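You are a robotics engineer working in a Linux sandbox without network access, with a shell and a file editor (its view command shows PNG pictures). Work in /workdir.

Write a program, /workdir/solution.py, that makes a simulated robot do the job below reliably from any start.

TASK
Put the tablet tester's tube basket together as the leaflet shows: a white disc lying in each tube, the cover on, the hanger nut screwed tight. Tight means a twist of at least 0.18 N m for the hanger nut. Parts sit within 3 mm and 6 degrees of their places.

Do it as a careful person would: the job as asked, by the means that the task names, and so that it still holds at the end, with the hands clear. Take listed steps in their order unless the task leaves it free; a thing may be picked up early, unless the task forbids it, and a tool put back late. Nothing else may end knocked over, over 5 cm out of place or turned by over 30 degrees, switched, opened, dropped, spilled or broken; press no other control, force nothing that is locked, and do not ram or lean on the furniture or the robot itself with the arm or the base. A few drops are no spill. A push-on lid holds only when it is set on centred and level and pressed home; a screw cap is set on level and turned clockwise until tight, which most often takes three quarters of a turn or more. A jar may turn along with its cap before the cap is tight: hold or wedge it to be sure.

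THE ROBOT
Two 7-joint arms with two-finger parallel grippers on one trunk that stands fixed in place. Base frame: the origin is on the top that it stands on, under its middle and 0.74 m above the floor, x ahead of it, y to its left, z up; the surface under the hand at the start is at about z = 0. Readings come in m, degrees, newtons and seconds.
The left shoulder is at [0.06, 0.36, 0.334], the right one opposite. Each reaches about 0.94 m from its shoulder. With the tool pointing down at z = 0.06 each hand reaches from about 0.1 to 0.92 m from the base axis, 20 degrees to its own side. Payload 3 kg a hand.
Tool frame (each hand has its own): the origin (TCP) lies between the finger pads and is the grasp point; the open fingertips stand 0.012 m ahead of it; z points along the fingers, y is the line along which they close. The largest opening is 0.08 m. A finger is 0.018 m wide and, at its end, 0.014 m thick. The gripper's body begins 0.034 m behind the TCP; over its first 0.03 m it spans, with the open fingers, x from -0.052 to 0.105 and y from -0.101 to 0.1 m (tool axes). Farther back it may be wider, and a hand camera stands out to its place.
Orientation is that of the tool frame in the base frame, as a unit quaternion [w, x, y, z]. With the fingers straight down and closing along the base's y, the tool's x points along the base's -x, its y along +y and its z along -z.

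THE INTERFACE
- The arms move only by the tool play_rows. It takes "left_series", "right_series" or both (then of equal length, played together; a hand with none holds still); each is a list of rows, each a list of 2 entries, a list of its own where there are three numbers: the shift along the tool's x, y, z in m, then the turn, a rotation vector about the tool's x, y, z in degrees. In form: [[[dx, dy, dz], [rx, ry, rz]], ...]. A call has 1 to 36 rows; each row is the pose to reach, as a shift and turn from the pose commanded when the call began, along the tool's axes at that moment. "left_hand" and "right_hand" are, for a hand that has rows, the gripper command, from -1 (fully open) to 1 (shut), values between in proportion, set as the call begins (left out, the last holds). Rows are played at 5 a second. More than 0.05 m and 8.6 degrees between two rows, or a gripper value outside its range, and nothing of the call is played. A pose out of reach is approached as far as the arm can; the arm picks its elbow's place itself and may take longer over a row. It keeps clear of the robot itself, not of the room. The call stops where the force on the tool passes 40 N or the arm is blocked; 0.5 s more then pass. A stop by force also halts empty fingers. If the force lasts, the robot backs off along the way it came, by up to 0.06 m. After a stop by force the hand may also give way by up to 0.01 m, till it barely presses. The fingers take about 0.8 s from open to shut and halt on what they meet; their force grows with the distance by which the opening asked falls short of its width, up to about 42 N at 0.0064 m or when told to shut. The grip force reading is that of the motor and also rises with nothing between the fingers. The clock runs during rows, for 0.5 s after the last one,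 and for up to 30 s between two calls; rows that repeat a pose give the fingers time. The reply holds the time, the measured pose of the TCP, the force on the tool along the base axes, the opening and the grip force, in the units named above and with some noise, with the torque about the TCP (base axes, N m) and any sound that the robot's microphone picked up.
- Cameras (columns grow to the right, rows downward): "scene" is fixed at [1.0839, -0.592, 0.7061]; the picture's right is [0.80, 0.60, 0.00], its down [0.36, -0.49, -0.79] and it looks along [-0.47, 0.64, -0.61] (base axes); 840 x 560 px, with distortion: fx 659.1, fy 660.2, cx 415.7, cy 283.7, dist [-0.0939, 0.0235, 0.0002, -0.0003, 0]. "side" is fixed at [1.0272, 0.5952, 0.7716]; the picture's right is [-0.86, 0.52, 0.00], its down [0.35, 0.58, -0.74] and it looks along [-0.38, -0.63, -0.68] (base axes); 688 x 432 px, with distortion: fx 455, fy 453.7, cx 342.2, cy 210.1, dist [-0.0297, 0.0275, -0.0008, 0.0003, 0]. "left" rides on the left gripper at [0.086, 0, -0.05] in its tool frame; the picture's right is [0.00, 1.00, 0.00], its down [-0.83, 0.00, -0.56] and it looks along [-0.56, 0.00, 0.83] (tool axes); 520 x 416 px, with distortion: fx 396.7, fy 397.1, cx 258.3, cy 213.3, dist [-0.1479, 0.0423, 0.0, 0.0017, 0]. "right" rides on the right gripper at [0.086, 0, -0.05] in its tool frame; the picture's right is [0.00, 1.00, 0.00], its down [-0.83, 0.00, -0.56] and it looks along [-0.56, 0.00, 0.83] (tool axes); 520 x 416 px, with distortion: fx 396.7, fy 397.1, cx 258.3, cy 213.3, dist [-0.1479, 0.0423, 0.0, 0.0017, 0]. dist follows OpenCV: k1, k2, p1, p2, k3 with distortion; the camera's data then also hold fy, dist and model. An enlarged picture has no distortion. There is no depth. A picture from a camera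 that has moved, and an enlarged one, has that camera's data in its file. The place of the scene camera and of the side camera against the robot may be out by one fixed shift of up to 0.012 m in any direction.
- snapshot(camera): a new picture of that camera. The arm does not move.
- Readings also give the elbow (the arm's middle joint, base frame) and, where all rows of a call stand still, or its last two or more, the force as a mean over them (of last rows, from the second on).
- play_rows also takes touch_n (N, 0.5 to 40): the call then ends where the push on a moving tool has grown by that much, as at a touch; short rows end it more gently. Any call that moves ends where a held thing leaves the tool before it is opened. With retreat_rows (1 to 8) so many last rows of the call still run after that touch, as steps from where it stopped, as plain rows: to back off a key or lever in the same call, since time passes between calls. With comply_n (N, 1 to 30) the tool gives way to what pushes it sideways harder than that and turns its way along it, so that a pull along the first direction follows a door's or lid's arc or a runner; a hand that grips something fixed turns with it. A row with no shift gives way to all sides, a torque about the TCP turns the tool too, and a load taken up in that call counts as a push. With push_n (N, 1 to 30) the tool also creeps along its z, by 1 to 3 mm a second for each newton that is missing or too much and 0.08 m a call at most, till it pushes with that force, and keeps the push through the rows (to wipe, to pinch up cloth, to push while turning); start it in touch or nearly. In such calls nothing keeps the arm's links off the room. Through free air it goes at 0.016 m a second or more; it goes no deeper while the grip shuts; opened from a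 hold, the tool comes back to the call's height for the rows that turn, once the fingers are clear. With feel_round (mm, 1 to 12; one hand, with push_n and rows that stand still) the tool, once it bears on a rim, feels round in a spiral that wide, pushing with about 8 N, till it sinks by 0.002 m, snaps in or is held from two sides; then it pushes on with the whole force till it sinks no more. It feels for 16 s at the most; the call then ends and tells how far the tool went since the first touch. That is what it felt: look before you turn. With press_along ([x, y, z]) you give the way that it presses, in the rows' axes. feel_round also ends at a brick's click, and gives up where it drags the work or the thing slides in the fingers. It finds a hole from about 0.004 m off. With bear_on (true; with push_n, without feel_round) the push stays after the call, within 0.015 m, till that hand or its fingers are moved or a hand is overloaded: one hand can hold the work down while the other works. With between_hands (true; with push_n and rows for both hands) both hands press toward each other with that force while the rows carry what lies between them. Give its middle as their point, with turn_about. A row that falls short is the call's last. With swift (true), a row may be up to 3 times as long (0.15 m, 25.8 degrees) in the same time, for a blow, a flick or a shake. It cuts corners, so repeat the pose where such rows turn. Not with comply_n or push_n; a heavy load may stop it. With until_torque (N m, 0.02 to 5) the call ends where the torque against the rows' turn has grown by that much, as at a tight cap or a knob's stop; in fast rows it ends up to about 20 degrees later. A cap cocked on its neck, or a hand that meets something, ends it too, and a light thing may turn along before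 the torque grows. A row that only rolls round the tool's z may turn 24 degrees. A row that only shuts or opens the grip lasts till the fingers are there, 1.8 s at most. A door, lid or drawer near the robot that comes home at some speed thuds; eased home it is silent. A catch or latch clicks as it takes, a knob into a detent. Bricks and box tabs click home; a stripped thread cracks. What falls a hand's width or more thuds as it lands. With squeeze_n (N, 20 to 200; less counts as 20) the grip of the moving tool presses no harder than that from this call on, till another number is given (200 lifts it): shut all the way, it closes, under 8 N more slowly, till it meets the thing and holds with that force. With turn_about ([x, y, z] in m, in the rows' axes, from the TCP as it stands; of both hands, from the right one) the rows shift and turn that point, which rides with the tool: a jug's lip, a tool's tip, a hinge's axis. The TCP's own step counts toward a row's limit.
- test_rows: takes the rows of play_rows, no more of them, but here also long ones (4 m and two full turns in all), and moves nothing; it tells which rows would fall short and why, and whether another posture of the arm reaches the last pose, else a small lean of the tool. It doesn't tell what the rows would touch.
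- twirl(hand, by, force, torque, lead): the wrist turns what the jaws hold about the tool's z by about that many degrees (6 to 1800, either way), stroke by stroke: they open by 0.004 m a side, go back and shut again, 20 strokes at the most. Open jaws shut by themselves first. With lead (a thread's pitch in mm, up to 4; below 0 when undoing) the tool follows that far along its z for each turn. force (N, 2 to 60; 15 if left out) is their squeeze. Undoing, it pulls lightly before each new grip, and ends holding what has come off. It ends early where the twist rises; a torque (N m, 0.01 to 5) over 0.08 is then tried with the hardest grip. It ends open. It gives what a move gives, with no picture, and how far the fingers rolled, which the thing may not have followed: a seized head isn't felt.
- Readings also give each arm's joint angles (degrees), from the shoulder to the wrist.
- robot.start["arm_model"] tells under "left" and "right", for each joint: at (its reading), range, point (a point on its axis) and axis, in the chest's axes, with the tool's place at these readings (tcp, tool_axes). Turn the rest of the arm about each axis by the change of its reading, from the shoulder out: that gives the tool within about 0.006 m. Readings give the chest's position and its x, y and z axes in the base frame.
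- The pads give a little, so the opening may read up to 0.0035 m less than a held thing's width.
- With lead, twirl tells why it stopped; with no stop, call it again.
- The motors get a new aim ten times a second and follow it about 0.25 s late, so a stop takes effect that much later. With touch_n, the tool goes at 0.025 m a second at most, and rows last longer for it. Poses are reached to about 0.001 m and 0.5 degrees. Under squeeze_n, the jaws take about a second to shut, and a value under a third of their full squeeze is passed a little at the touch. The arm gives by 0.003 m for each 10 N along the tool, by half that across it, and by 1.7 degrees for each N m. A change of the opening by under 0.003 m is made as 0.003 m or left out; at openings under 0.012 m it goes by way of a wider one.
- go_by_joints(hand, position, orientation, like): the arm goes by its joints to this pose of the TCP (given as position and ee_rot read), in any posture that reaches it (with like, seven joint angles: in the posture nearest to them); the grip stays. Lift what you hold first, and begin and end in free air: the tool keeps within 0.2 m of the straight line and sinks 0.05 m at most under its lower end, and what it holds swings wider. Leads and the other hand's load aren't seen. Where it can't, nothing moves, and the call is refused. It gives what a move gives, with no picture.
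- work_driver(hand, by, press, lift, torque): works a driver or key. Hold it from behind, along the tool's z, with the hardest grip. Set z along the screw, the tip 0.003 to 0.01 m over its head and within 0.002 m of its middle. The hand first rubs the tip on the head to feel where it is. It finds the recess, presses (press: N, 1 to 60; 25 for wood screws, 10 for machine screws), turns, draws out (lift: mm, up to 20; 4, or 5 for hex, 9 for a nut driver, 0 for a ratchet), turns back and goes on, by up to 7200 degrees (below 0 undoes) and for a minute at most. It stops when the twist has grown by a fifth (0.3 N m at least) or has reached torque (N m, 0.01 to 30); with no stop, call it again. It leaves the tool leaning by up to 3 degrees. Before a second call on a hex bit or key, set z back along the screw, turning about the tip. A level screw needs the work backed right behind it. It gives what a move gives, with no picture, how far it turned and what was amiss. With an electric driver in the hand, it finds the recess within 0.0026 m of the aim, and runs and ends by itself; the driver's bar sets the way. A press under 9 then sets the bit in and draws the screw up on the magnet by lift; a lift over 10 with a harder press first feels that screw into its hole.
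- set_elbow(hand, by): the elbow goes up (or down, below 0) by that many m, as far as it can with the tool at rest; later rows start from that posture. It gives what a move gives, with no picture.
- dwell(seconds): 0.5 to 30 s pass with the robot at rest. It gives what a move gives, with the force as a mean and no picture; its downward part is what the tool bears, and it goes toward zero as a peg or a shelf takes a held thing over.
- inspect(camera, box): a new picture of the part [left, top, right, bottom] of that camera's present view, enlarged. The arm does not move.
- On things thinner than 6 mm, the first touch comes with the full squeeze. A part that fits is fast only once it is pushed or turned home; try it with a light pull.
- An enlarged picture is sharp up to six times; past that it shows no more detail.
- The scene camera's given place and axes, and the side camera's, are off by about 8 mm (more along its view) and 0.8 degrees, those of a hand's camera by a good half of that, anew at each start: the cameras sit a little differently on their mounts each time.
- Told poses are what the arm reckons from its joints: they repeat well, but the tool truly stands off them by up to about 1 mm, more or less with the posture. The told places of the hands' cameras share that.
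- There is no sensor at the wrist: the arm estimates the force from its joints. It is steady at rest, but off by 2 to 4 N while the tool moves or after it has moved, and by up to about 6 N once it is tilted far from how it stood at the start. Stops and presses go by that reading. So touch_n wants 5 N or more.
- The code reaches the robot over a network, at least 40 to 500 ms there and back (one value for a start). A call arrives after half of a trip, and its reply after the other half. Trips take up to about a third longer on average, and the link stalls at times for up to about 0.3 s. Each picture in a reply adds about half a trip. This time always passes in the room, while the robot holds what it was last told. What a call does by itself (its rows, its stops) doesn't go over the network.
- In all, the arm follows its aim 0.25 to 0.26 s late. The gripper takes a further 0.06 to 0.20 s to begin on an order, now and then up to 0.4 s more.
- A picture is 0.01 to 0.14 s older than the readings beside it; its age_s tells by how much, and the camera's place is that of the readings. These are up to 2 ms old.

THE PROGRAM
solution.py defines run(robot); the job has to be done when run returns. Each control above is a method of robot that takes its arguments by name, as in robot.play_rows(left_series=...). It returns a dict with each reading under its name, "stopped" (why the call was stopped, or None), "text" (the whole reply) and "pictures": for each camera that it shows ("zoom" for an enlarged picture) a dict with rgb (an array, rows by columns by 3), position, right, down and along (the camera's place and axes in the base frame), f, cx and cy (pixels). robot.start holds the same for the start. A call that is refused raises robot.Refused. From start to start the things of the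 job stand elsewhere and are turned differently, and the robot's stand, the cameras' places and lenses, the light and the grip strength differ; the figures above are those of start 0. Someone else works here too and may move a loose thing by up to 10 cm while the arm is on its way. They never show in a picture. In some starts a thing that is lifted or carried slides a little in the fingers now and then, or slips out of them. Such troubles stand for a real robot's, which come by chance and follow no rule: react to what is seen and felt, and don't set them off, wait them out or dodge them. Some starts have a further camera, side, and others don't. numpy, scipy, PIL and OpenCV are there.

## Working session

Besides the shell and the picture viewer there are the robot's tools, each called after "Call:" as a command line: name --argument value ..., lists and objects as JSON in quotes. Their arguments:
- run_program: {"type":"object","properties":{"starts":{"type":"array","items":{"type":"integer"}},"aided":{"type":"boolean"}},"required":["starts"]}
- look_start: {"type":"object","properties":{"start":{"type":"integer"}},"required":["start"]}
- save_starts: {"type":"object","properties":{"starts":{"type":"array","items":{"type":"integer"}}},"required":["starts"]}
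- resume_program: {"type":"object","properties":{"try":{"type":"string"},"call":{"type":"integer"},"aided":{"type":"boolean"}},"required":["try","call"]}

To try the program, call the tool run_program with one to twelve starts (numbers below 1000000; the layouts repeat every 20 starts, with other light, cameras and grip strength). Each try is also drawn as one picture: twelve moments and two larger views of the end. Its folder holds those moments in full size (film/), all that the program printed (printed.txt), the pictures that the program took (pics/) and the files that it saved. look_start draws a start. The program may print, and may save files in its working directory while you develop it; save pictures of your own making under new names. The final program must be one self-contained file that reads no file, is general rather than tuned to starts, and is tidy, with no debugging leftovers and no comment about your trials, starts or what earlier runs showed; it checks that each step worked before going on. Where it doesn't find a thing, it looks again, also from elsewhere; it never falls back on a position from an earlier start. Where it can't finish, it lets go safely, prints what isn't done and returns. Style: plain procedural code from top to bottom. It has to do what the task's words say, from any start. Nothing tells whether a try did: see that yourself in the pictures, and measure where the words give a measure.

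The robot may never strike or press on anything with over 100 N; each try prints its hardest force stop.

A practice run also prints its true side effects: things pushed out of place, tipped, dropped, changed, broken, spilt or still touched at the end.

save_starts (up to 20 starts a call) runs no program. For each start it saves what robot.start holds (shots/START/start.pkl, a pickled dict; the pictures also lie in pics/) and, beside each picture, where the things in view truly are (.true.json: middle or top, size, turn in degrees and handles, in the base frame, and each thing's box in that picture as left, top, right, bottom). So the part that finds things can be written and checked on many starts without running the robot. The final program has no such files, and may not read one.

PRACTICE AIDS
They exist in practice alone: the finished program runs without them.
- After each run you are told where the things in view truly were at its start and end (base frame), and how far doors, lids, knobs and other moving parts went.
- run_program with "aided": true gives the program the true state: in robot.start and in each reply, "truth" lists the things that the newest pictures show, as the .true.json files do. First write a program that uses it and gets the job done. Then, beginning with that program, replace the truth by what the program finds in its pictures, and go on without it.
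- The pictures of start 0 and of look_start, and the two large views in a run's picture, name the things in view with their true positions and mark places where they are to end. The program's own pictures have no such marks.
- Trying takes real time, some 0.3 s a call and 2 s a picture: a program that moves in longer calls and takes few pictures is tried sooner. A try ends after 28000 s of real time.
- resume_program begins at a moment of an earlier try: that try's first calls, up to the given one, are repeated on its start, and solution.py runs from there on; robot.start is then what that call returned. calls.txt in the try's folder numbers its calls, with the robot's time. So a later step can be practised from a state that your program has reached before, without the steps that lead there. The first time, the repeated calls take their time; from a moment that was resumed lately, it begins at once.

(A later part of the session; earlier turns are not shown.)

View /workdir/v/m0.png

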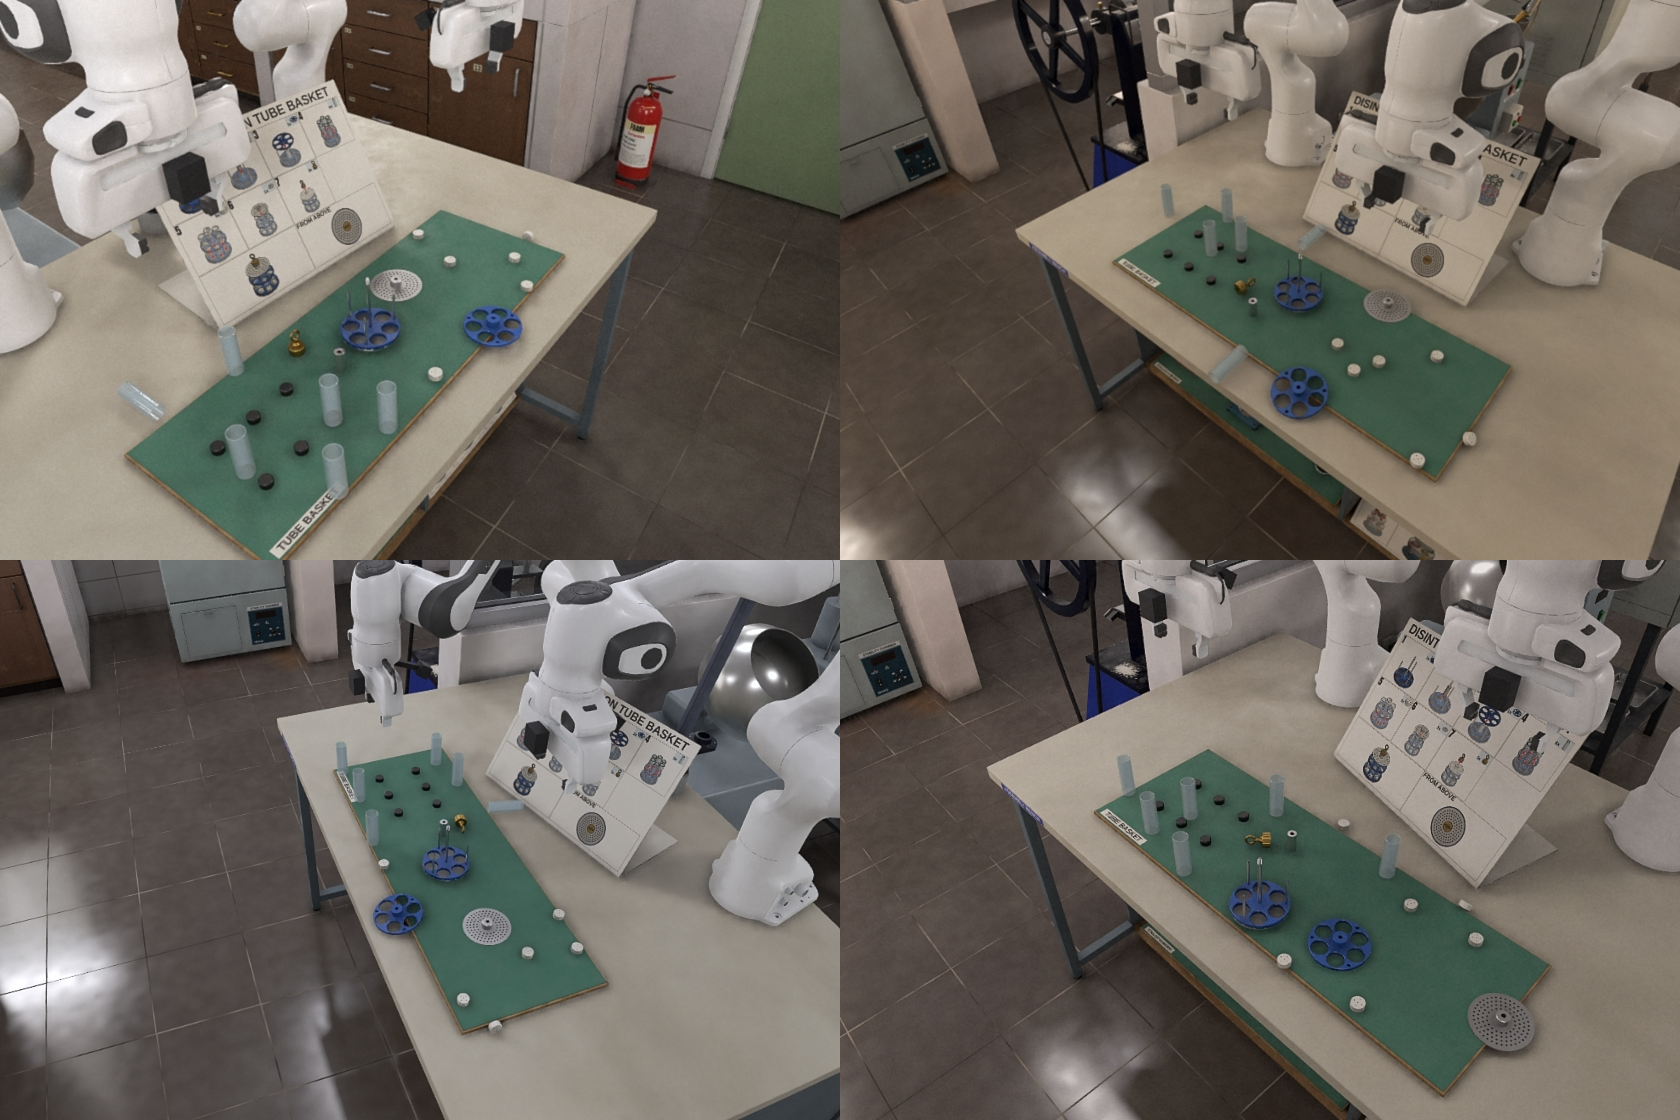

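```bash
cd /workdir; grep -v -e '^   scene' all_truth.txt | awk '/^---/{print $1,$2;next} {print}' | sed -E 's/\[0\.0[0-9]+, 0\.0[0-9]+, 0\.[0-9]+\] (-?[0-9]+\.0 )/\1/' | grep -v -E '(disc|tube) .* 0 \[0.009' | tr -d ','
```

```text
--- 0
    base [0.566 -0.021 0.063] 91.0 0 [0.009 0.117] 
    cover [0.524 0.1 0.016] 86.0 0 [0.009 0.024] 
    disc [0.635 0.369 0.01] 1.0 90 [-0.004 0.025] 
    guide plate [0.716 0.104 0.019] -139.0 0 [0.009 0.029] 
    spacer [0.582 -0.109 0.027] -110.0 0 [0.009 0.045] 
    tube [0.396 -0.332 0.012] -89.0 90 [-0.003 0.028] 
--- 1
    base [0.504 0.013 0.063] 158.0 0 [0.009 0.117] 
    cover [0.412 0.158 0.016] 135.0 0 [0.009 0.024] 
    disc [0.581 0.411 0.01] 129.0 44 [-0.003 0.023] 
    guide plate [0.684 0.157 0.018] 159.0 10 [-0.002 0.038] 
    spacer [0.597 -0.021 0.027] 61.0 0 [0.009 0.045] 
    tube [0.336 -0.081 0.013] 92.0 90 [-0.004 0.03] 
    tube [0.473 -0.398 0.039] -148.0 0 [0.0 0.078] 
    tube [0.716 0.029 0.012] -87.0 90 [-0.003 0.028] 
--- 2
    base [0.601 0.09 0.063] 179.0 0 [0.009 0.117] 
    cover [0.591 0.264 0.016] -74.0 0 [0.009 0.024] 
    disc [0.67 0.464 0.01] -180.0 90 [-0.004 0.025] 
    guide plate [0.736 0.179 0.017] -123.0 9 [-0.003 0.037] 
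    spacer [0.569 0.0 0.027] -83.0 0 [0.009 0.045] 
    tube [0.404 -0.037 0.012] -104.0 90 [-0.006 0.031] 
--- 3
    base [0.672 -0.025 0.063] 41.0 0 [0.009 0.117] 
    cover [0.583 0.35 0.016] 152.0 0 [0.009 0.024] 
    disc [0.426 -0.062 0.005] 59.0 180 [0.0 0.01] 
    disc [0.44 0.2 0.01] 134.0 45 [-0.003 0.024] 
    guide plate [0.64 0.11 0.019] 90.0 0 [0.009 0.029] 
    spacer [0.541 -0.081 0.027] -100.0 0 [0.009 0.045] 
--- 4
    base [0.576 0.028 0.063] 89.0 0 [0.009 0.117] 
    cover [0.544 0.225 0.016] 8.0 0 [0.009 0.024] 
    guide plate [0.45 0.046 0.018] 92.0 10 [0.0 0.036] 
    spacer [0.585 -0.053 0.027] -47.0 0 [0.009 0.045] 
    tube [0.404 -0.225 0.012] 90.0 90 [-0.006 0.031] 
    tube [0.416 -0.043 0.013] 89.0 90 [-0.001 0.027] 
--- 5
    base [0.579 -0.011 0.063] 7.0 0 [0.009 0.117] 
    cover [0.464 0.267 0.016] 67.0 0 [0.009 0.024] 
    guide plate [0.684 0.175 0.019] 138.0 0 [0.009 0.029] 
    spacer [0.656 0.009 0.027] -165.0 0 [0.009 0.045] 
--- 6
    base [0.57 0.071 0.063] 91.0 0 [0.009 0.117] 
    cover [0.45 0.097 0.016] -95.0 0 [0.009 0.024] 
    disc [0.44 0.328 0.01] 39.0 42 [-0.003 0.023] 
    guide plate [0.731 0.126 0.019] -57.0 11 [-0.003 0.041] 
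    spacer [0.591 -0.035 0.027] 76.0 0 [0.009 0.045] 
    tube [0.729 -0.352 0.013] -177.0 90 [-0.004 0.03] 
--- 7
    base [0.565 0.031 0.063] 91.0 0 [0.009 0.117] 
    cover [0.549 0.412 0.016] 114.0 12 [-0.003 0.035] 
    disc [0.438 0.065 0.01] -137.0 39 [-0.003 0.023] 
    guide plate [0.721 0.187 0.019] 76.0 0 [0.009 0.029] 
    spacer [0.66 0.053 0.027] 72.0 0 [0.009 0.045] 
--- 8
    base [0.568 -0.029 0.063] 90.0 0 [0.009 0.117] 
    cover [0.599 0.361 0.015] 39.0 10 [-0.003 0.032] 
    guide plate [0.548 0.102 0.019] -173.0 0 [0.009 0.029] 
    spacer [0.649 -0.073 0.027] -109.0 0 [0.009 0.045] 
    tube [0.676 -0.448 0.012] 0.0 90 [-0.006 0.031] 
--- 9
    base [0.555 -0.02 0.063] 88.0 0 [0.009 0.117] 
    cover [0.576 0.115 0.016] -154.0 0 [0.009 0.024] 
    disc [0.737 0.312 0.01] 88.0 90 [-0.004 0.025] 
    guide plate [0.725 0.056 0.018] -141.0 10 [-0.003 0.039] 
    spacer [0.632 -0.067 0.027] 153.0 0 [0.009 0.045] 
--- 10
    base [0.665 -0.076 0.063] 77.0 0 [0.009 0.117] 
    cover [0.712 0.317 0.016] 117.0 0 [0.009 0.024] 
    guide plate [0.675 0.106 0.019] -29.0 0 [0.009 0.029] 
    spacer [0.679 0.014 0.027] -59.0 0 [0.009 0.045] 
--- 11
    base [0.595 0.034 0.063] 171.0 0 [0.009 0.117] 
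    cover [0.401 0.186 0.016] -77.0 0 [0.009 0.024] 
    disc [0.697 0.428 0.005] 135.0 0 [0.0 0.01] 
    guide plate [0.612 0.155 0.019] 87.0 0 [0.009 0.029] 
    spacer [0.508 -0.006 0.027] 32.0 0 [0.009 0.045] 
--- 12
    base [0.565 0.025 0.063] 90.0 0 [0.009 0.117] 
    cover [0.453 0.275 0.016] 50.0 0 [0.009 0.024] 
    disc [0.439 -0.027 0.01] -2.0 40 [-0.001 0.02] 
    disc [0.54 0.411 0.01] -166.0 42 [-0.002 0.022] 
    disc [0.743 0.321 0.005] -168.0 180 [0.0 0.01] 
    guide plate [0.688 0.143 0.019] 92.0 0 [0.009 0.029] 
    spacer [0.689 0.011 0.027] 24.0 0 [0.009 0.045] 
--- 13
    base [0.604 -0.049 0.063] 83.0 0 [0.009 0.117] 
    cover [0.435 0.113 0.016] -37.0 0 [0.009 0.024] 
    guide plate [0.579 0.102 0.019] 93.0 0 [0.009 0.029] 
    spacer [0.513 -0.112 0.027] 149.0 0 [0.009 0.045] 
    tube [0.357 -0.135 0.02] 80.0 78 [-0.006 0.046] 
--- 14
    base [0.496 -0.03 0.063] -102.0 0 [0.009 0.117] 
    cover [0.44 0.098 0.015] -5.0 11 [-0.001 0.032] 
    disc [0.732 0.16 0.01] -91.0 90 [-0.002 0.022] 
    guide plate [0.722 0.345 0.019] 27.0 0 [0.009 0.029] 
    spacer [0.603 -0.094 0.027] -54.0 0 [0.009 0.045] 
--- 15
    base [0.512 -0.101 0.063] -86.0 0 [0.009 0.117] 
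    cover [0.402 0.146 0.016] 21.0 0 [0.009 0.024] 
    disc [0.678 0.136 0.01] -99.0 44 [-0.002 0.022] 
    guide plate [0.578 0.129 0.019] -39.0 0 [0.009 0.029] 
    spacer [0.496 -0.176 0.027] -92.0 0 [0.009 0.045] 
    tube [0.352 -0.391 0.012] -86.0 90 [-0.006 0.031] 
--- 16
    base [0.486 0.031 0.063] 10.0 0 [0.009 0.117] 
    cover [0.415 0.232 0.016] 142.0 0 [0.009 0.024] 
    disc [0.69 0.347 0.01] 94.0 90 [-0.002 0.022] 
    guide plate [0.672 0.016 0.019] 97.0 0 [0.009 0.029] 
    spacer [0.637 -0.094 0.027] -94.0 0 [0.009 0.045] 
--- 17
    base [0.565 -0.06 0.063] -95.0 0 [0.009 0.117] 
    cover [0.519 0.057 0.016] 84.0 0 [0.009 0.024] 
    disc [0.439 -0.02 0.01] 13.0 43 [-0.002 0.022] 
    guide plate [0.648 0.043 0.019] 84.0 0 [0.009 0.029] 
    spacer [0.638 -0.061 0.027] 87.0 0 [0.009 0.045] 
    tube [0.766 -0.101 0.013] 78.0 90 [-0.003 0.029] 
--- 18
    base [0.589 0.021 0.063] 22.0 0 [0.009 0.117] 
    cover [0.465 0.19 0.016] 97.0 0 [0.009 0.024] 
    disc [0.438 0.312 0.01] 40.0 43 [-0.003 0.023] 
    guide plate [0.688 0.193 0.019] 160.0 0 [0.009 0.029] 
    spacer [0.646 -0.066 0.027] 89.0 0 [0.009 0.045] 
    tube [0.681 -0.408 0.039] -76.0 0 [0.0 0.078] 
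--- 19
    base [0.558 -0.026 0.063] 91.0 0 [0.009 0.117] 
    cover [0.473 0.092 0.016] 12.0 0 [0.009 0.024] 
    guide plate [0.62 0.098 0.019] 18.0 0 [0.009 0.029] 
    spacer [0.629 -0.057 0.027] -114.0 0 [0.009 0.045] 
```

View /workdir/v/m1.png

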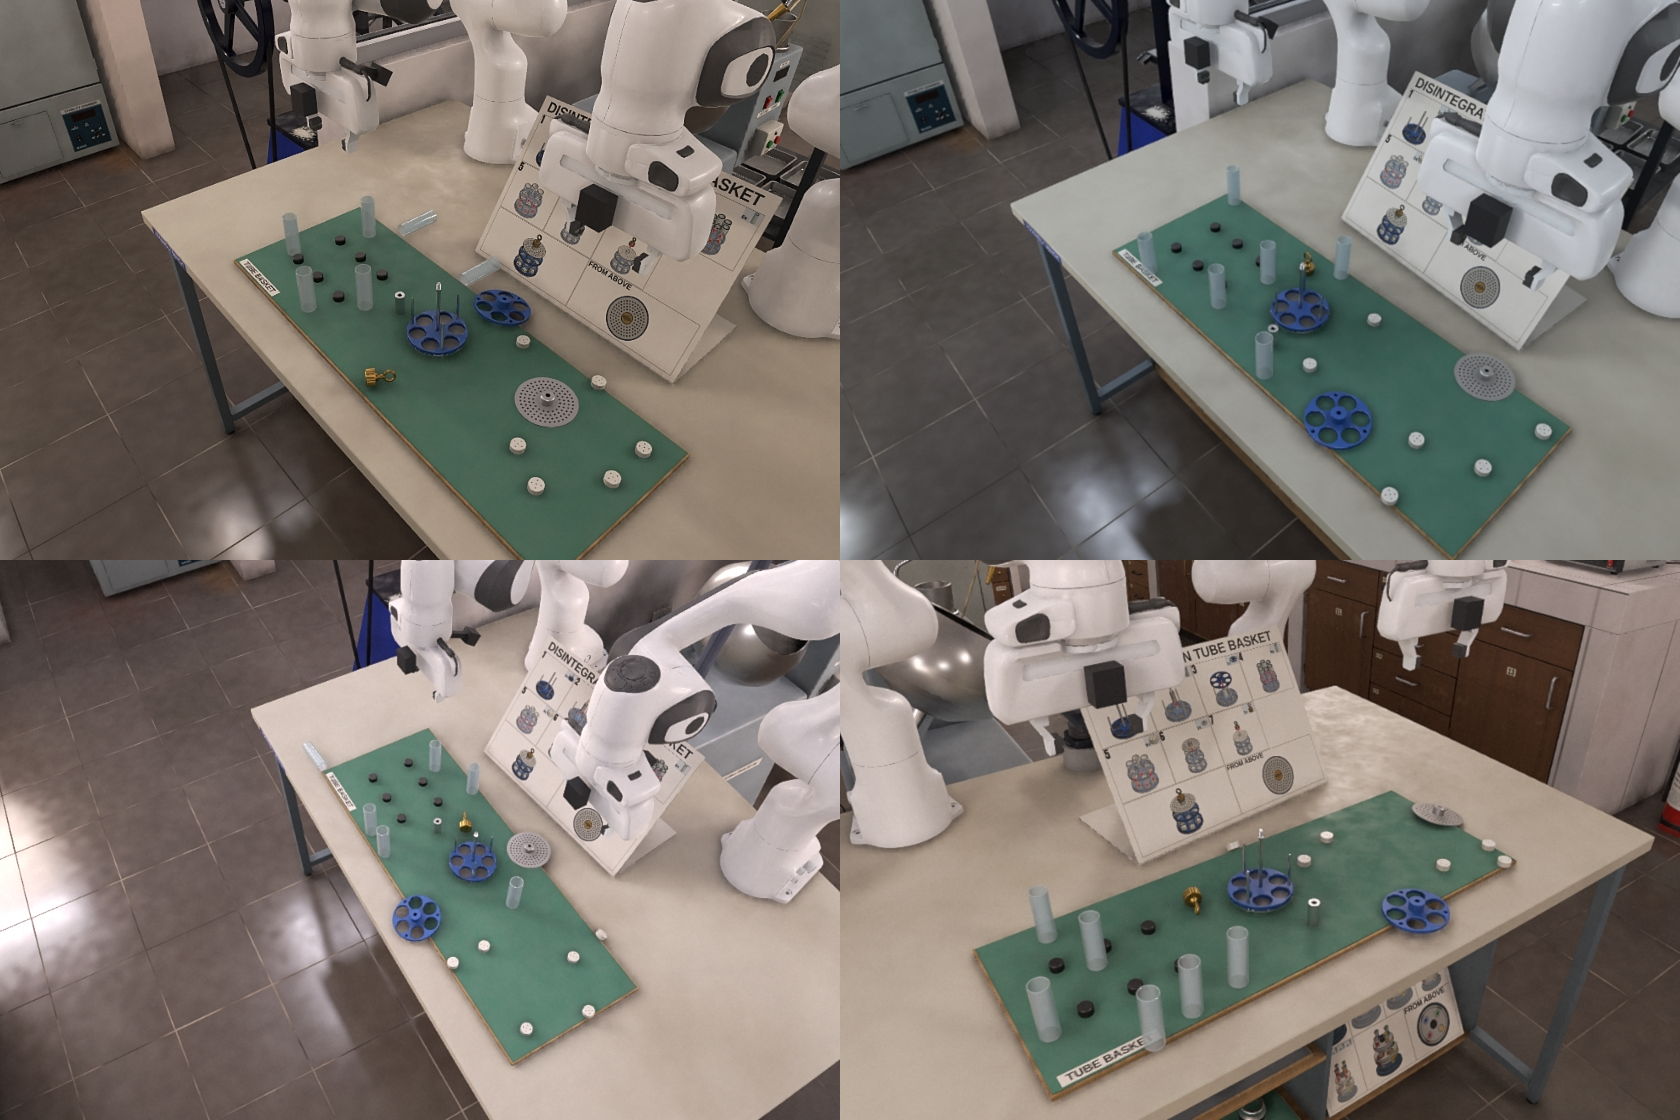

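View /workdir/v/m2.png

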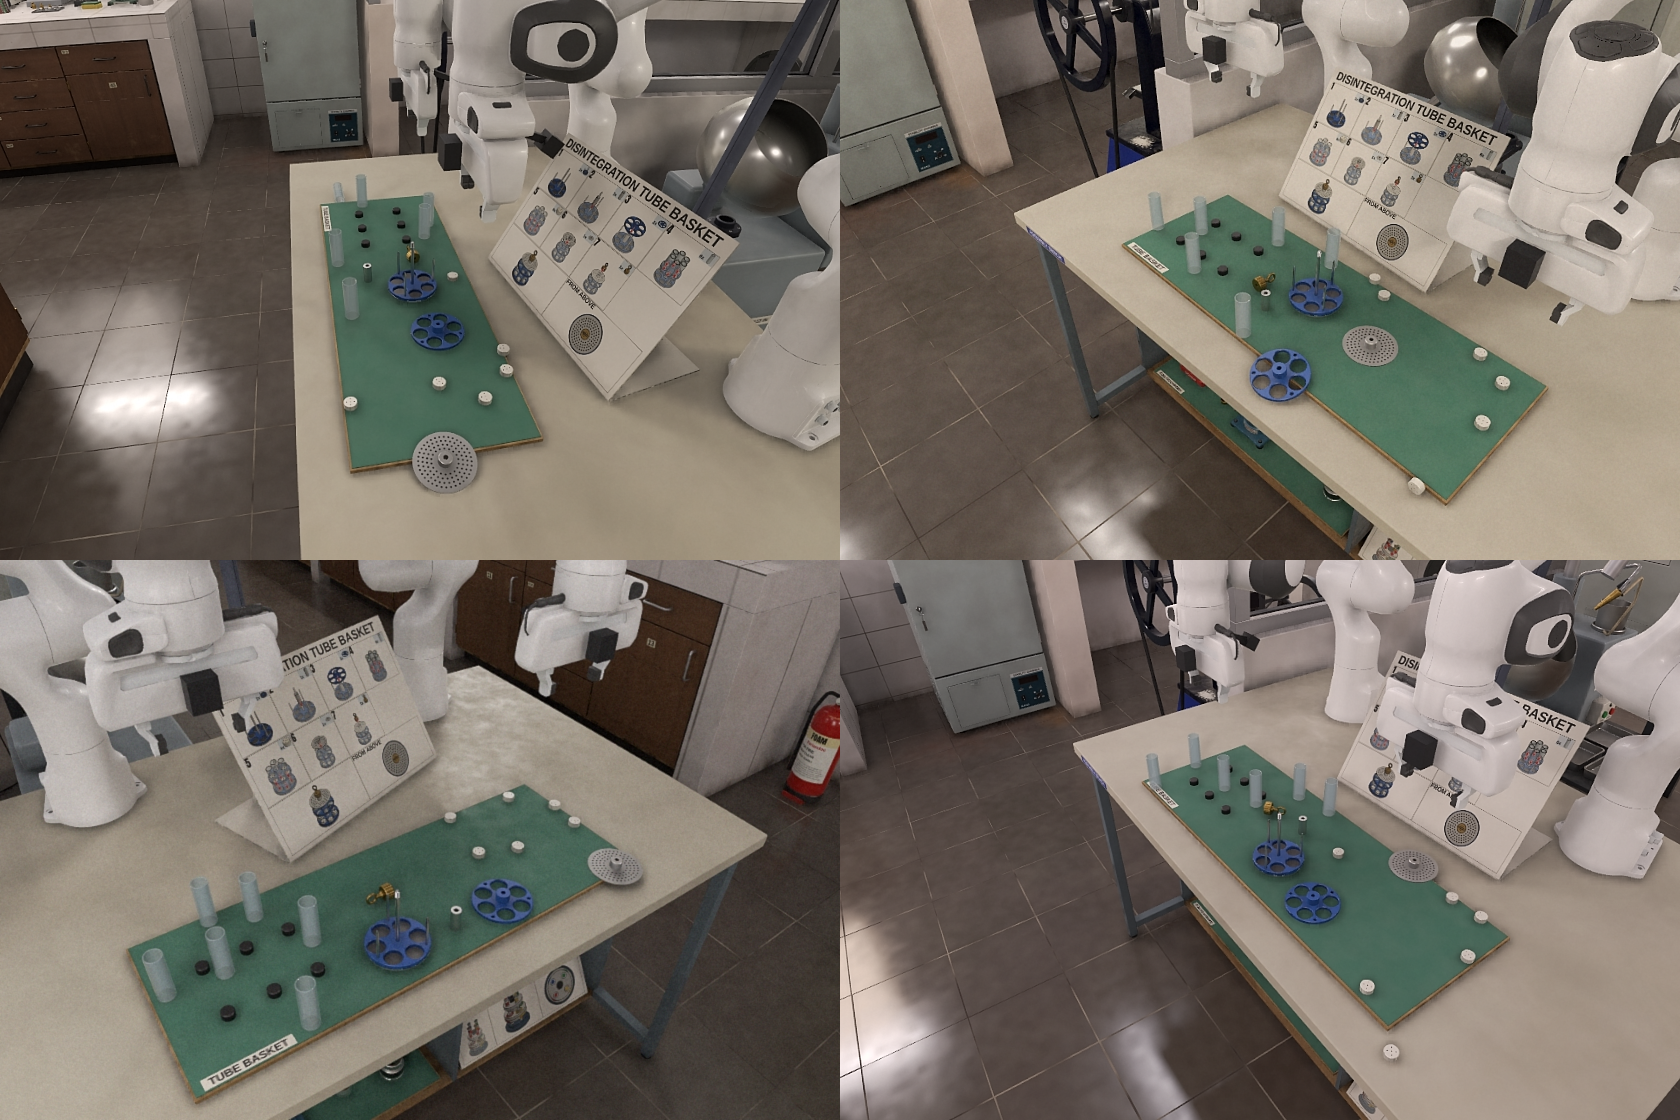

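View /workdir/v/m3.png

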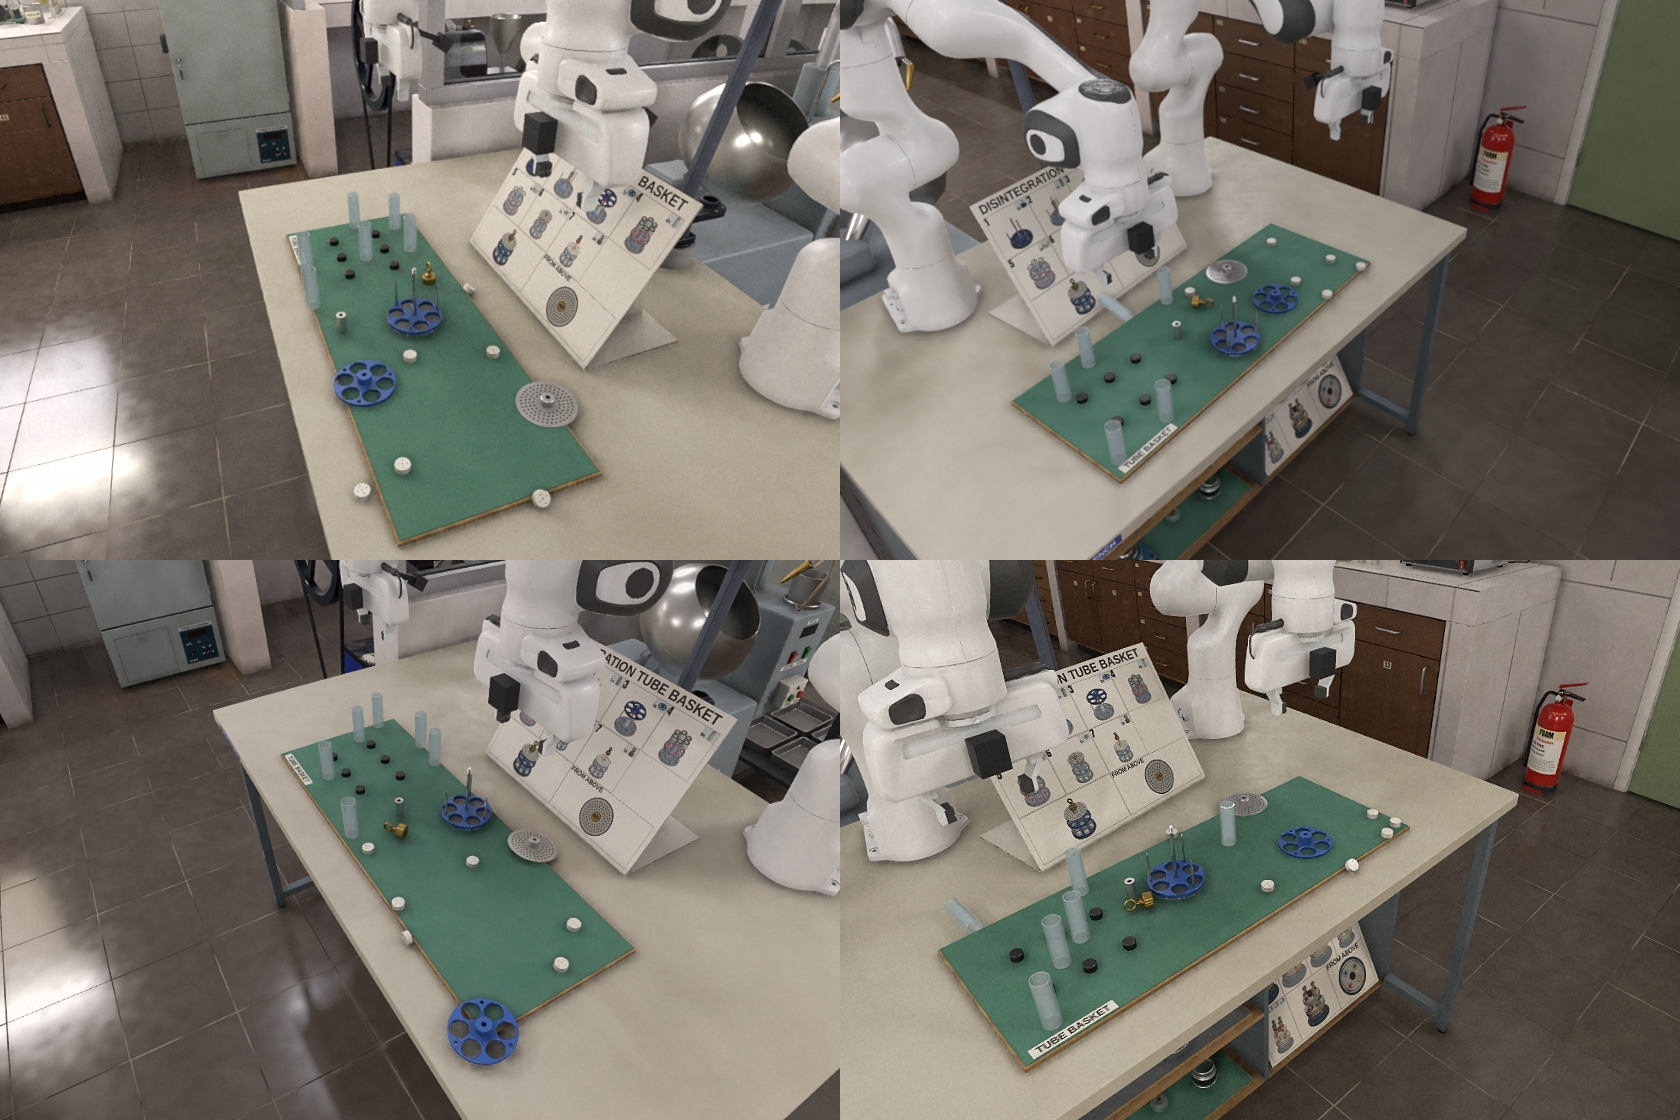

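View /workdir/v/m4.png

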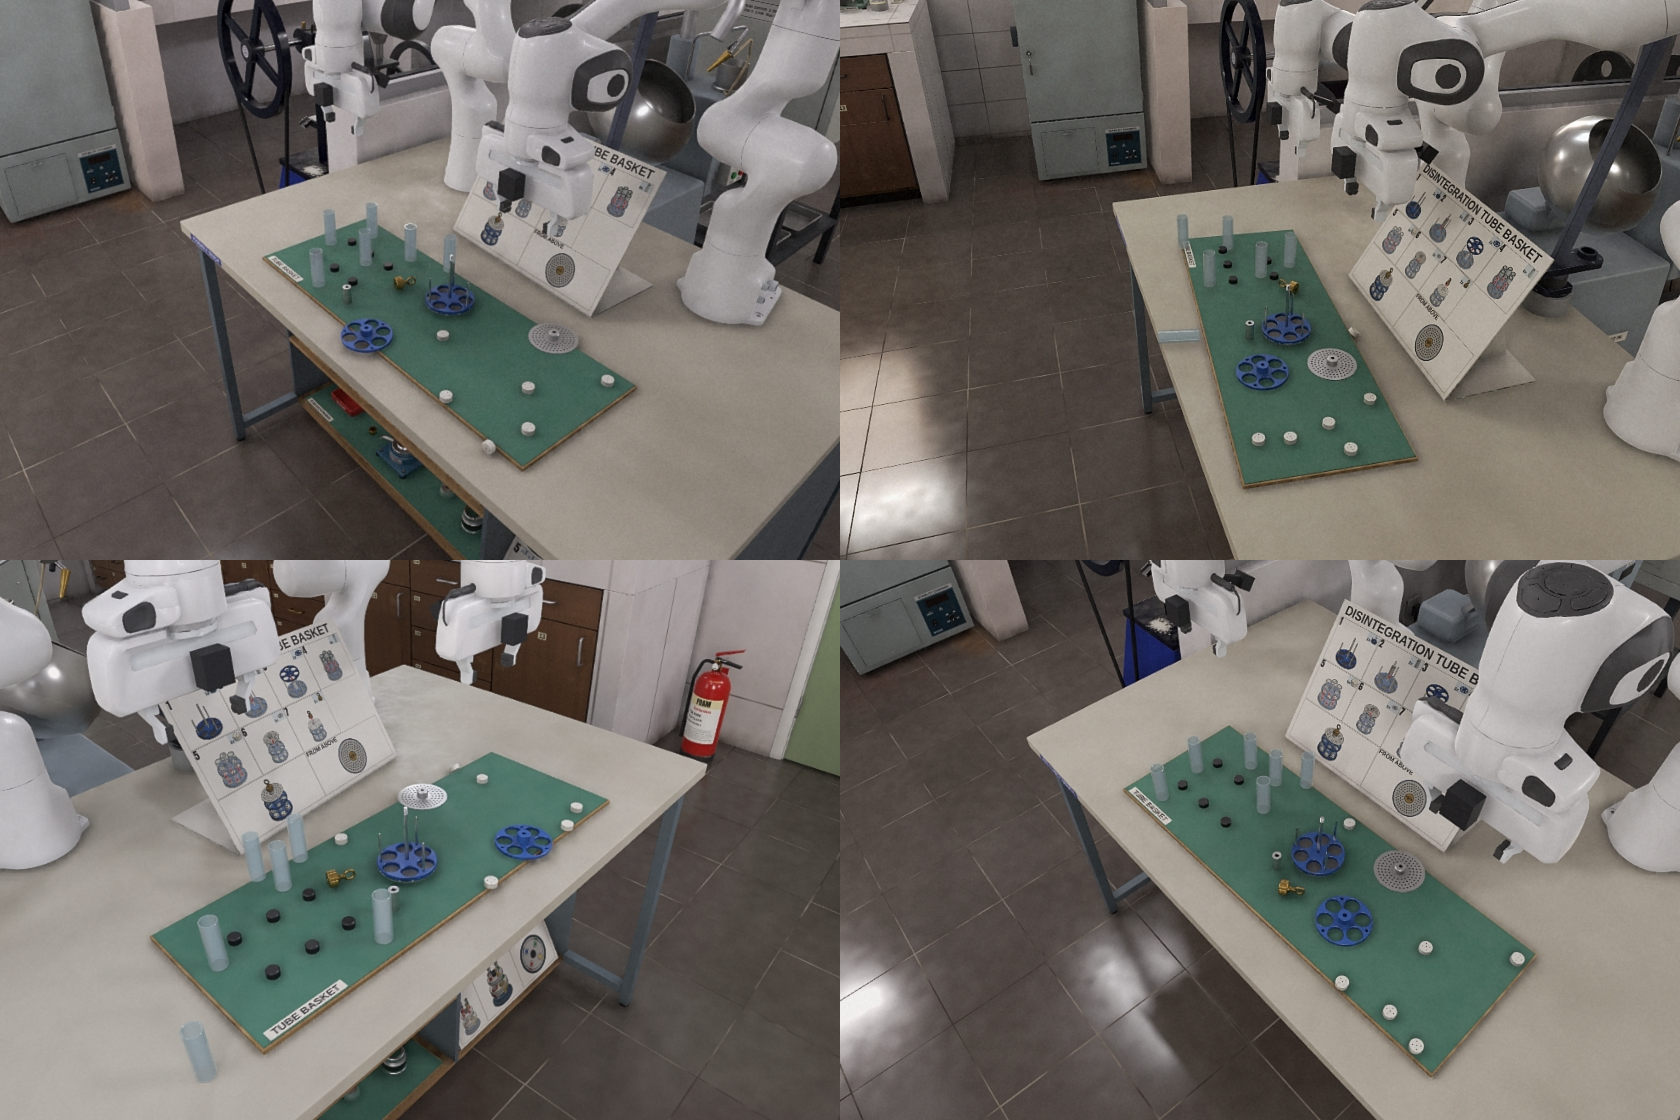

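```bash
cd /workdir; cat > solution.py <<'EOF'
import time, numpy as np
from scipy.spatial.transform import Rotation as Rot
def pose(r,h):
    q=r[h+'_ee_rot']; return np.array(r[h+'_position']), Rot.from_quat([q[1],q[2],q[3],q[0]]).as_matrix()
def down(yaw):
    return Rot.from_euler('z',yaw,degrees=True).as_matrix()@np.diag([-1.,1,-1])
def run(robot):
    S={'r':robot.start}
    def move(h,p,R,**k):
        p0,R0=pose(S['r'],h)
        d=R0.T@(np.array(p)-p0); w=Rot.from_matrix(R0.T@R).as_rotvec(degrees=True)
        n=int(max(1,np.ceil(np.linalg.norm(d)/0.04),np.ceil(np.linalg.norm(w)/8)))
        rows=[[list(map(float,d*i/n)),list(map(float,w*i/n))] for i in range(1,n+1)]
        t=time.time()
        r=robot.play_rows(**{h+'_series':rows},**k); S['r']=r
        print('move',time.time()-t,list(r['pictures']),r['text'])
        return r
    def zoom(h,P,half):
        r=robot.snapshot(camera=h); c=r['pictures'][h]
        d=np.array(P)-c['position']; z=d@c['along']; u=c['cx']+c['f']*(d@c['right'])/z; v=c['cy']+c['f']*(d@c['down'])/z
        t=time.time()
        r=robot.inspect(camera=h,box=[int(u-half),int(v-half*.8),int(u+half),int(v+half*.8)])
        print('zoom',time.time()-t,{a:(b if a!='rgb' else b.shape) for a,b in r['pictures']['zoom'].items()},r['text'])
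    print(robot.start.keys(), robot.start.get('truth'))
    r=robot.inspect(camera='scene',box=[430,50,680,290])
    r=robot.inspect(camera='scene',box=[450,70,570,180])
    r=robot.inspect(camera='scene',box=[540,110,670,220])
    r=robot.inspect(camera='scene',box=[450,130,590,240])
    move('left',[0.55,0.35,0.3],down(0))
    move('right',[0.55,-0.03,0.22],down(0))
    zoom('right',[0.555,-0.02,0.05],110)
    move('right',[0.50,-0.03,0.17],down(0))
    zoom('right',[0.555,-0.02,0.05],150)
    zoom('right',[0.632,-0.067,0.03],80)
    move('right',[0.55,-0.2,0.2],down(0))
    move('left',[0.56,0.115,0.13],down(0))
    zoom('left',[0.576,0.115,0.016],130)
    move('left',[0.70,0.056,0.13],down(0))
    zoom('left',[0.725,0.056,0.016],130)
    move('left',[0.72,0.31,0.1],down(0))
    zoom('left',[0.737,0.312,0.01],50)
EOF
```

```text
(no output)
```

Call:
run_program --starts '[9]' --aided true

```text
start 9: the program ran to its end; ended at 20 s after 23 calls; force stops 0; side effects: none; picture: runs/002_start9/film.png
truly, at the start (base frame, m): basket base middle [0.555, -0.02, 0.063], turned 88.0 degrees; basket spacer middle [0.632, -0.067, 0.027], turned 153.0 degrees; basket guide plate middle [0.725, 0.056, 0.018], turned -141.0 degrees; basket tube middle [0.56, -0.321, 0.048], turned 179.0 degrees; basket disc middle [0.463, 0.06, 0.014], turned 138.0 degrees; basket tube middle [0.458, -0.065, 0.048], turned 87.0 degrees; basket disc middle [0.47, 0.254, 0.014], turned 51.0 degrees; basket tube middle [0.651, -0.236, 0.048], turned 60.0 degrees; basket disc middle [0.5, 0.309, 0.014], turned -89.0 degrees; basket tube middle [0.613, -0.398, 0.048], turned 16.0 degrees; basket disc middle [0.737, 0.312, 0.01], turned 88.0 degrees; basket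 tube middle [0.701, -0.05, 0.048], turned -98.0 degrees; basket disc middle [0.588, 0.324, 0.014], turned 13.0 degrees; basket tube middle [0.477, -0.185, 0.048], turned -93.0 degrees; basket disc middle [0.437, 0.021, 0.014], turned 104.0 degrees; basket cover middle [0.576, 0.115, 0.016], turned -154.0 degrees
truly, at the end (base frame, m): basket base middle [0.555, -0.02, 0.063], turned 88.0 degrees; basket spacer middle [0.632, -0.067, 0.027], turned 153.0 degrees; basket guide plate middle [0.725, 0.056, 0.018], turned -141.0 degrees; basket tube middle [0.56, -0.321, 0.048], turned 179.0 degrees; basket disc middle [0.463, 0.06, 0.014], turned 138.0 degrees; basket tube middle [0.458, -0.065, 0.048], turned 87.0 degrees; basket disc middle [0.47, 0.254, 0.014], turned 51.0 degrees; basket tube middle [0.651, -0.236, 0.048], turned 60.0 degrees; basket disc middle [0.5, 0.309, 0.014], turned -89.0 degrees; basket tube middle [0.613, -0.398, 0.048], turned 16.0 degrees; basket disc middle [0.737, 0.312, 0.01], turned 88.0 degrees; basket tube middle [0.701, -0.05, 0.048], turned -98.0 degrees; basket disc middle [0.588, 0.324, 0.014], turned 13.0 degrees; basket tube middle [0.477, -0.185, 0.048], turned -93.0 degrees; basket disc middle [0.437, 0.021, 0.014], turned 104.0 degrees; basket cover middle [0.576, 0.115, 0.016], turned -154.0 degrees
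 array([8.271e-01, 5.000e-04, 5.619e-01]), 'along': array([ 5.619e-01,  2.000e-04, -8.271e-01]), 'f': 770.3, 'cx': 265.2, 'cy': 237.7, 'age_s': 0.095, 'rgb': (417, 520, 3)} 1.94 times; it has an f, cx and cy of its own
move 0.4935417175292969 [] t: 16.3
left_position: [0.7006, 0.0555, 0.1301]
left_ee_rot: [0.0, 0.0, 1.0, 0.0]
left_ft_force: [-0.2, 0.6, 0.5]
left_wrist_torque: [0.0, -0.01, 0.02]
left_grip_width: 0.08
left_finger_force: 0.0
left_joint angles: [19.0, 41.9, 7.9, 87.5, -6.8, 51.1, 29.2]
left_elbow: [0.3131, 0.261, 0.5149]
right_position: [0.5502, -0.1994, 0.1993]
right_ee_rot: [0.001, -0.001, 1.0, 0.002]
right_ft_force: [1.5, -0.9, 1.3]
right_wrist_torque: [0.26, 0.13, -0.08]
right_grip_width: 0.08
right_finger_force: 0.1
right_joint angles: [7.0, 5.6, 11.1, 133.3, -1.4, 41.1, 19.0]
right_elbow: [0.169, -0.3312, 0.641]
left joints allow a turn about the tool's z of: [260.0, -110.0]
chest position: [0.0001, -0.0001, 0.3341]
chest axes: [[1.0, 0.0, 0.0], [0.0, 1.0, 0.0], [0.0, 0.0, 1.0]]
zoom 0.3160257339477539 {'position': array([0.6136, 0.0553, 0.1807]), 'right': array([-6.e-04,  1.e+00,  0.e+00]), 'down': array([8.273e-01, 4.000e-04, 5.618e-01]), 'along': array([ 5.618e-01,  2.000e-04, -8.273e-01]), 'f': 772.7, 'cx': 259.1, 'cy': 211.1, 'age_s': 0.093, 'rgb': (417, 520, 3)} 1.95 times; it has an f, cx and cy of its own
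move 0.4883127212524414 [] t: 19.1
left_position: [0.72, 0.3103, 0.1001]
left_ee_rot: [0.0, 0.001, 1.0, -0.002]
left_ft_force: [0.0, -0.1, 1.4]
left_wrist_torque: [0.01, 0.07, 0.07]
left_grip_width: 0.08
left_finger_force: 0.0
left_joint angles: [-0.2, 37.0, 4.9, 101.1, -4.2, 42.1, 6.7]
left_elbow: [0.316, 0.3539, 0.5369]
right_position: [0.5502, -0.1995, 0.1993]
right_ee_rot: [0.001, -0.001, 1.0, 0.002]
right_ft_force: [1.1, -0.7, 1.4]
right_wrist_torque: [0.22, 0.07, -0.08]
right_grip_width: 0.08
right_finger_force: 0.0
right_joint angles: [7.0, 5.6, 11.1, 133.3, -1.4, 41.1, 19.0]
right_elbow: [0.169, -0.3312, 0.641]
left joints allow a turn about the tool's z of: [240.0, -140.0]
chest position: [0.0001, -0.0001, 0.3341]
chest axes: [[1.0, 0.0001, 0.0], [-0.0001, 1.0, 0.0], [0.0, 0.0, 1.0]]
zoom 0.3343486785888672 {'position': array([0.6333, 0.3099, 0.1504]), 'right': array([-6.e-04,  1.e+00, -2.e-04]), 'down': array([8.273e-01, 6.000e-04, 5.618e-01]), 'along': array([ 5.618e-01,  2.000e-04, -8.273e-01]), 'f': 2052.2, 'cx': 240.7, 'cy': 126.7, 'age_s': 0.107, 'rgb': (417, 520, 3)} 5.17 times; it has an f, cx and cy of its own
```

```bash
cd /workdir; ls -R runs/002_start9 | head -70; head -c 2500 runs/002_start9/printed.txt; cat runs/002_start9/calls.txt | cut -c1-200
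```

```text
runs/002_start9:
calls.txt
film
film.png
pics
printed.txt
solution.py

runs/002_start9/film:
00_0s.png
01_0s.png
02_5s.png
03_5s.png
04_5s.png
05_13s.png
06_13s.png
07_19s.png
08_19s.png
09_19s.png
10_20s.png
11_20s.png

runs/002_start9/pics:
000_left.json
000_left.png
000_right.json
000_right.png
000_scene.json
000_scene.png
000_side.json
000_side.png
001_zoom.json
001_zoom.png
002_zoom.json
002_zoom.png
003_zoom.json
003_zoom.png
004_zoom.json
004_zoom.png
008_right.json
008_right.png
009_zoom.json
009_zoom.png
011_right.json
011_right.png
012_zoom.json
012_zoom.png
013_right.json
013_right.png
014_zoom.json
014_zoom.png
018_left.json
018_left.png
019_zoom.json
019_zoom.png
021_left.json
021_left.png
022_zoom.json
022_zoom.png
025_left.json
025_left.png
026_zoom.json
026_zoom.png
dict_keys(['stopped', 'text', 't', 'left_position', 'left_ee_rot', 'left_ft_force', 'left_wrist_torque', 'left_grip_width', 'left_finger_force', 'left_joint angles', 'left_elbow', 'right_position', 'right_ee_rot', 'right_ft_force', 'right_wrist_torque', 'right_grip_width', 'right_finger_force', 'right_joint angles', 'right_elbow', 'chest position', 'chest axes', 'truth', 'pictures', 'arm_model']) [{'name': 'basket base', 'centre': [0.555, -0.02, 0.063], 'size': [0.094, 0.094, 0.108], 'yaw': 88.0, 'tilt': 0, 'foot_top_z': [0.009, 0.117]}, {'name': 'basket spacer', 'centre': [0.632, -0.067, 0.027], 'size': [0.016, 0.016, 0.036], 'yaw': 153.0, 'tilt': 0, 'foot_top_z': [0.009, 0.045]}, {'name': 'basket guide plate', 'centre': [0.725, 0.056, 0.018], 'size': [0.094, 0.094, 0.02], 'yaw': -141.0, 'tilt': 10, 'foot_top_z': [-0.003, 0.039]}, {'name': 'basket tube', 'centre': [0.56, -0.321, 0.048], 'size': [0.026, 0.026, 0.078], 'yaw': 179.0, 'tilt': 0, 'foot_top_z': [0.009, 0.087]}, {'name':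 'basket disc', 'centre': [0.463, 0.06, 0.014], 'size': [0.021, 0.021, 0.01], 'yaw': 138.0, 'tilt': 0, 'foot_top_z': [0.009, 0.019]}, {'name': 'basket tube', 'centre': [0.458, -0.065, 0.048], 'size': [0.026, 0.026, 0.078], 'yaw': 87.0, 'tilt': 0, 'foot_top_z': [0.009, 0.087]}, {'name': 'basket disc', 'centre': [0.47, 0.254, 0.014], 'size': [0.021, 0.021, 0.01], 'yaw': 51.0, 'tilt': 0, 'foot_top_z': [0.009, 0.019]}, {'name': 'basket tube', 'centre': [0.651, -0.236, 0.048], 'size': [0.026, 0.026, 0.078], 'yaw': 60.0, 'tilt': 0, 'foot_top_z': [0.009, 0.087]}, {'name': 'basket disc', 'centre': [0.5, 0.309, 0.014], 'size': [0.021, 0.021, 0.01], 'yaw': -89.0, 'tilt': 0, 'foot_top_z': [0.009, 0.019]}, {'name': 'basket tube', 'centre': [0.613, -0.398, 0.048], 'size': [0.026, 0.026, 0.078], 'yaw': 16.0, 'tilt': 0, 'foot_top_z': [0.009, 0.087]}, {'name': 'basket disc', 'centre': [0.737, 0.312, 0.01], 'size': [0.021, 0.021, 0.01], 'yaw': 88.0, 'tilt': 90, 'foot_top_z': [-0.004, 0.025]}, {'name': 'basket tube', 'centre': [0.701, -0.05, 0.048], 'size': [0.026, 0.026, 0.078], 'yaw': -98.0, 'tilt': 0, 'foot_top_z': [0.009, 0.087]}, {'name': 'basket disc', 'centre': [0.588, 0.324, 0.014], 'size': [0.021, 0.021, 0.01], 'yaw': 13.0, 'tilt': 0, 'foot_top_z': [0.009, 0.019]}, {'name': 'basket tube', 'centre': [0.477, -0.185, 0.048], 'size': [0.026, 0.026, 0.078], 'yaw': -93.0, 'tilt': 0, 'foot_top_z': [0.009, 0.087]}, {'name': 'basket disc', 'centre': [0.437, 0.021, 0.014], 'size': [0.021, 0.021, 0.1 0.1 s inspect
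2 0.5 s inspect
3 0.9 s inspect
4 1.3 s inspect
5 3.3 s play_rows
6 5.4 s play_rows
7 5.6 s snapshot
8 5.9 s inspect
9 7.2 s play_rows
10 7.5 s snapshot
11 7.8 s inspect
12 8.1 s snapshot
13 8.5 s inspect
14 10.3 s play_rows
15 13.4 s play_rows
16 13.6 s snapshot
17 13.9 s inspect
18 16.3 s play_rows
19 16.6 s snapshot
20 16.9 s inspect
21 19.1 s play_rows
22 19.4 s snapshot
23 19.7 s inspect
```

```bash
cd /workdir; cat > mont.py <<'EOF'
import sys,cv2,numpy as np
def mont(files,out,cols=3,w=520,h=None):
    ims=[cv2.imread(f) if isinstance(f,str) else f for f in files]
    ims=[cv2.resize(i,(w,int(round(i.shape[0]*w/i.shape[1]))),interpolation=cv2.INTER_AREA if i.shape[1]>w else cv2.INTER_CUBIC) for i in ims]
    h=h or max(i.shape[0] for i in ims)
    rows=(len(ims)+cols-1)//cols
    M=np.zeros((rows*h,cols*w,3),np.uint8)
    for k,i in enumerate(ims):
        i=i[:h]
        M[k//cols*h:k//cols*h+i.shape[0],k%cols*w:k%cols*w+w]=i
        if isinstance(files[k],str): cv2.putText(M,files[k].split('/')[-1][:-4],(k%cols*w+2,k//cols*h+12),0,0.4,(0,255,255),1)
    cv2.imwrite(out,M)
if __name__=='__main__':
    mont(sys.argv[4:],sys.argv[1],int(sys.argv[2]),int(sys.argv[3]))
EOF
P=runs/002_start9/pics; python3 mont.py v/a.png 2 700 $P/00{1,2,3,4}_zoom.png; python3 mont.py v/b.png 3 520 $P/0{09,12,14,19,22,26}_zoom.png $P/011_right.png $P/018_left.png $P/025_left.png
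```

```text
(no output)
```

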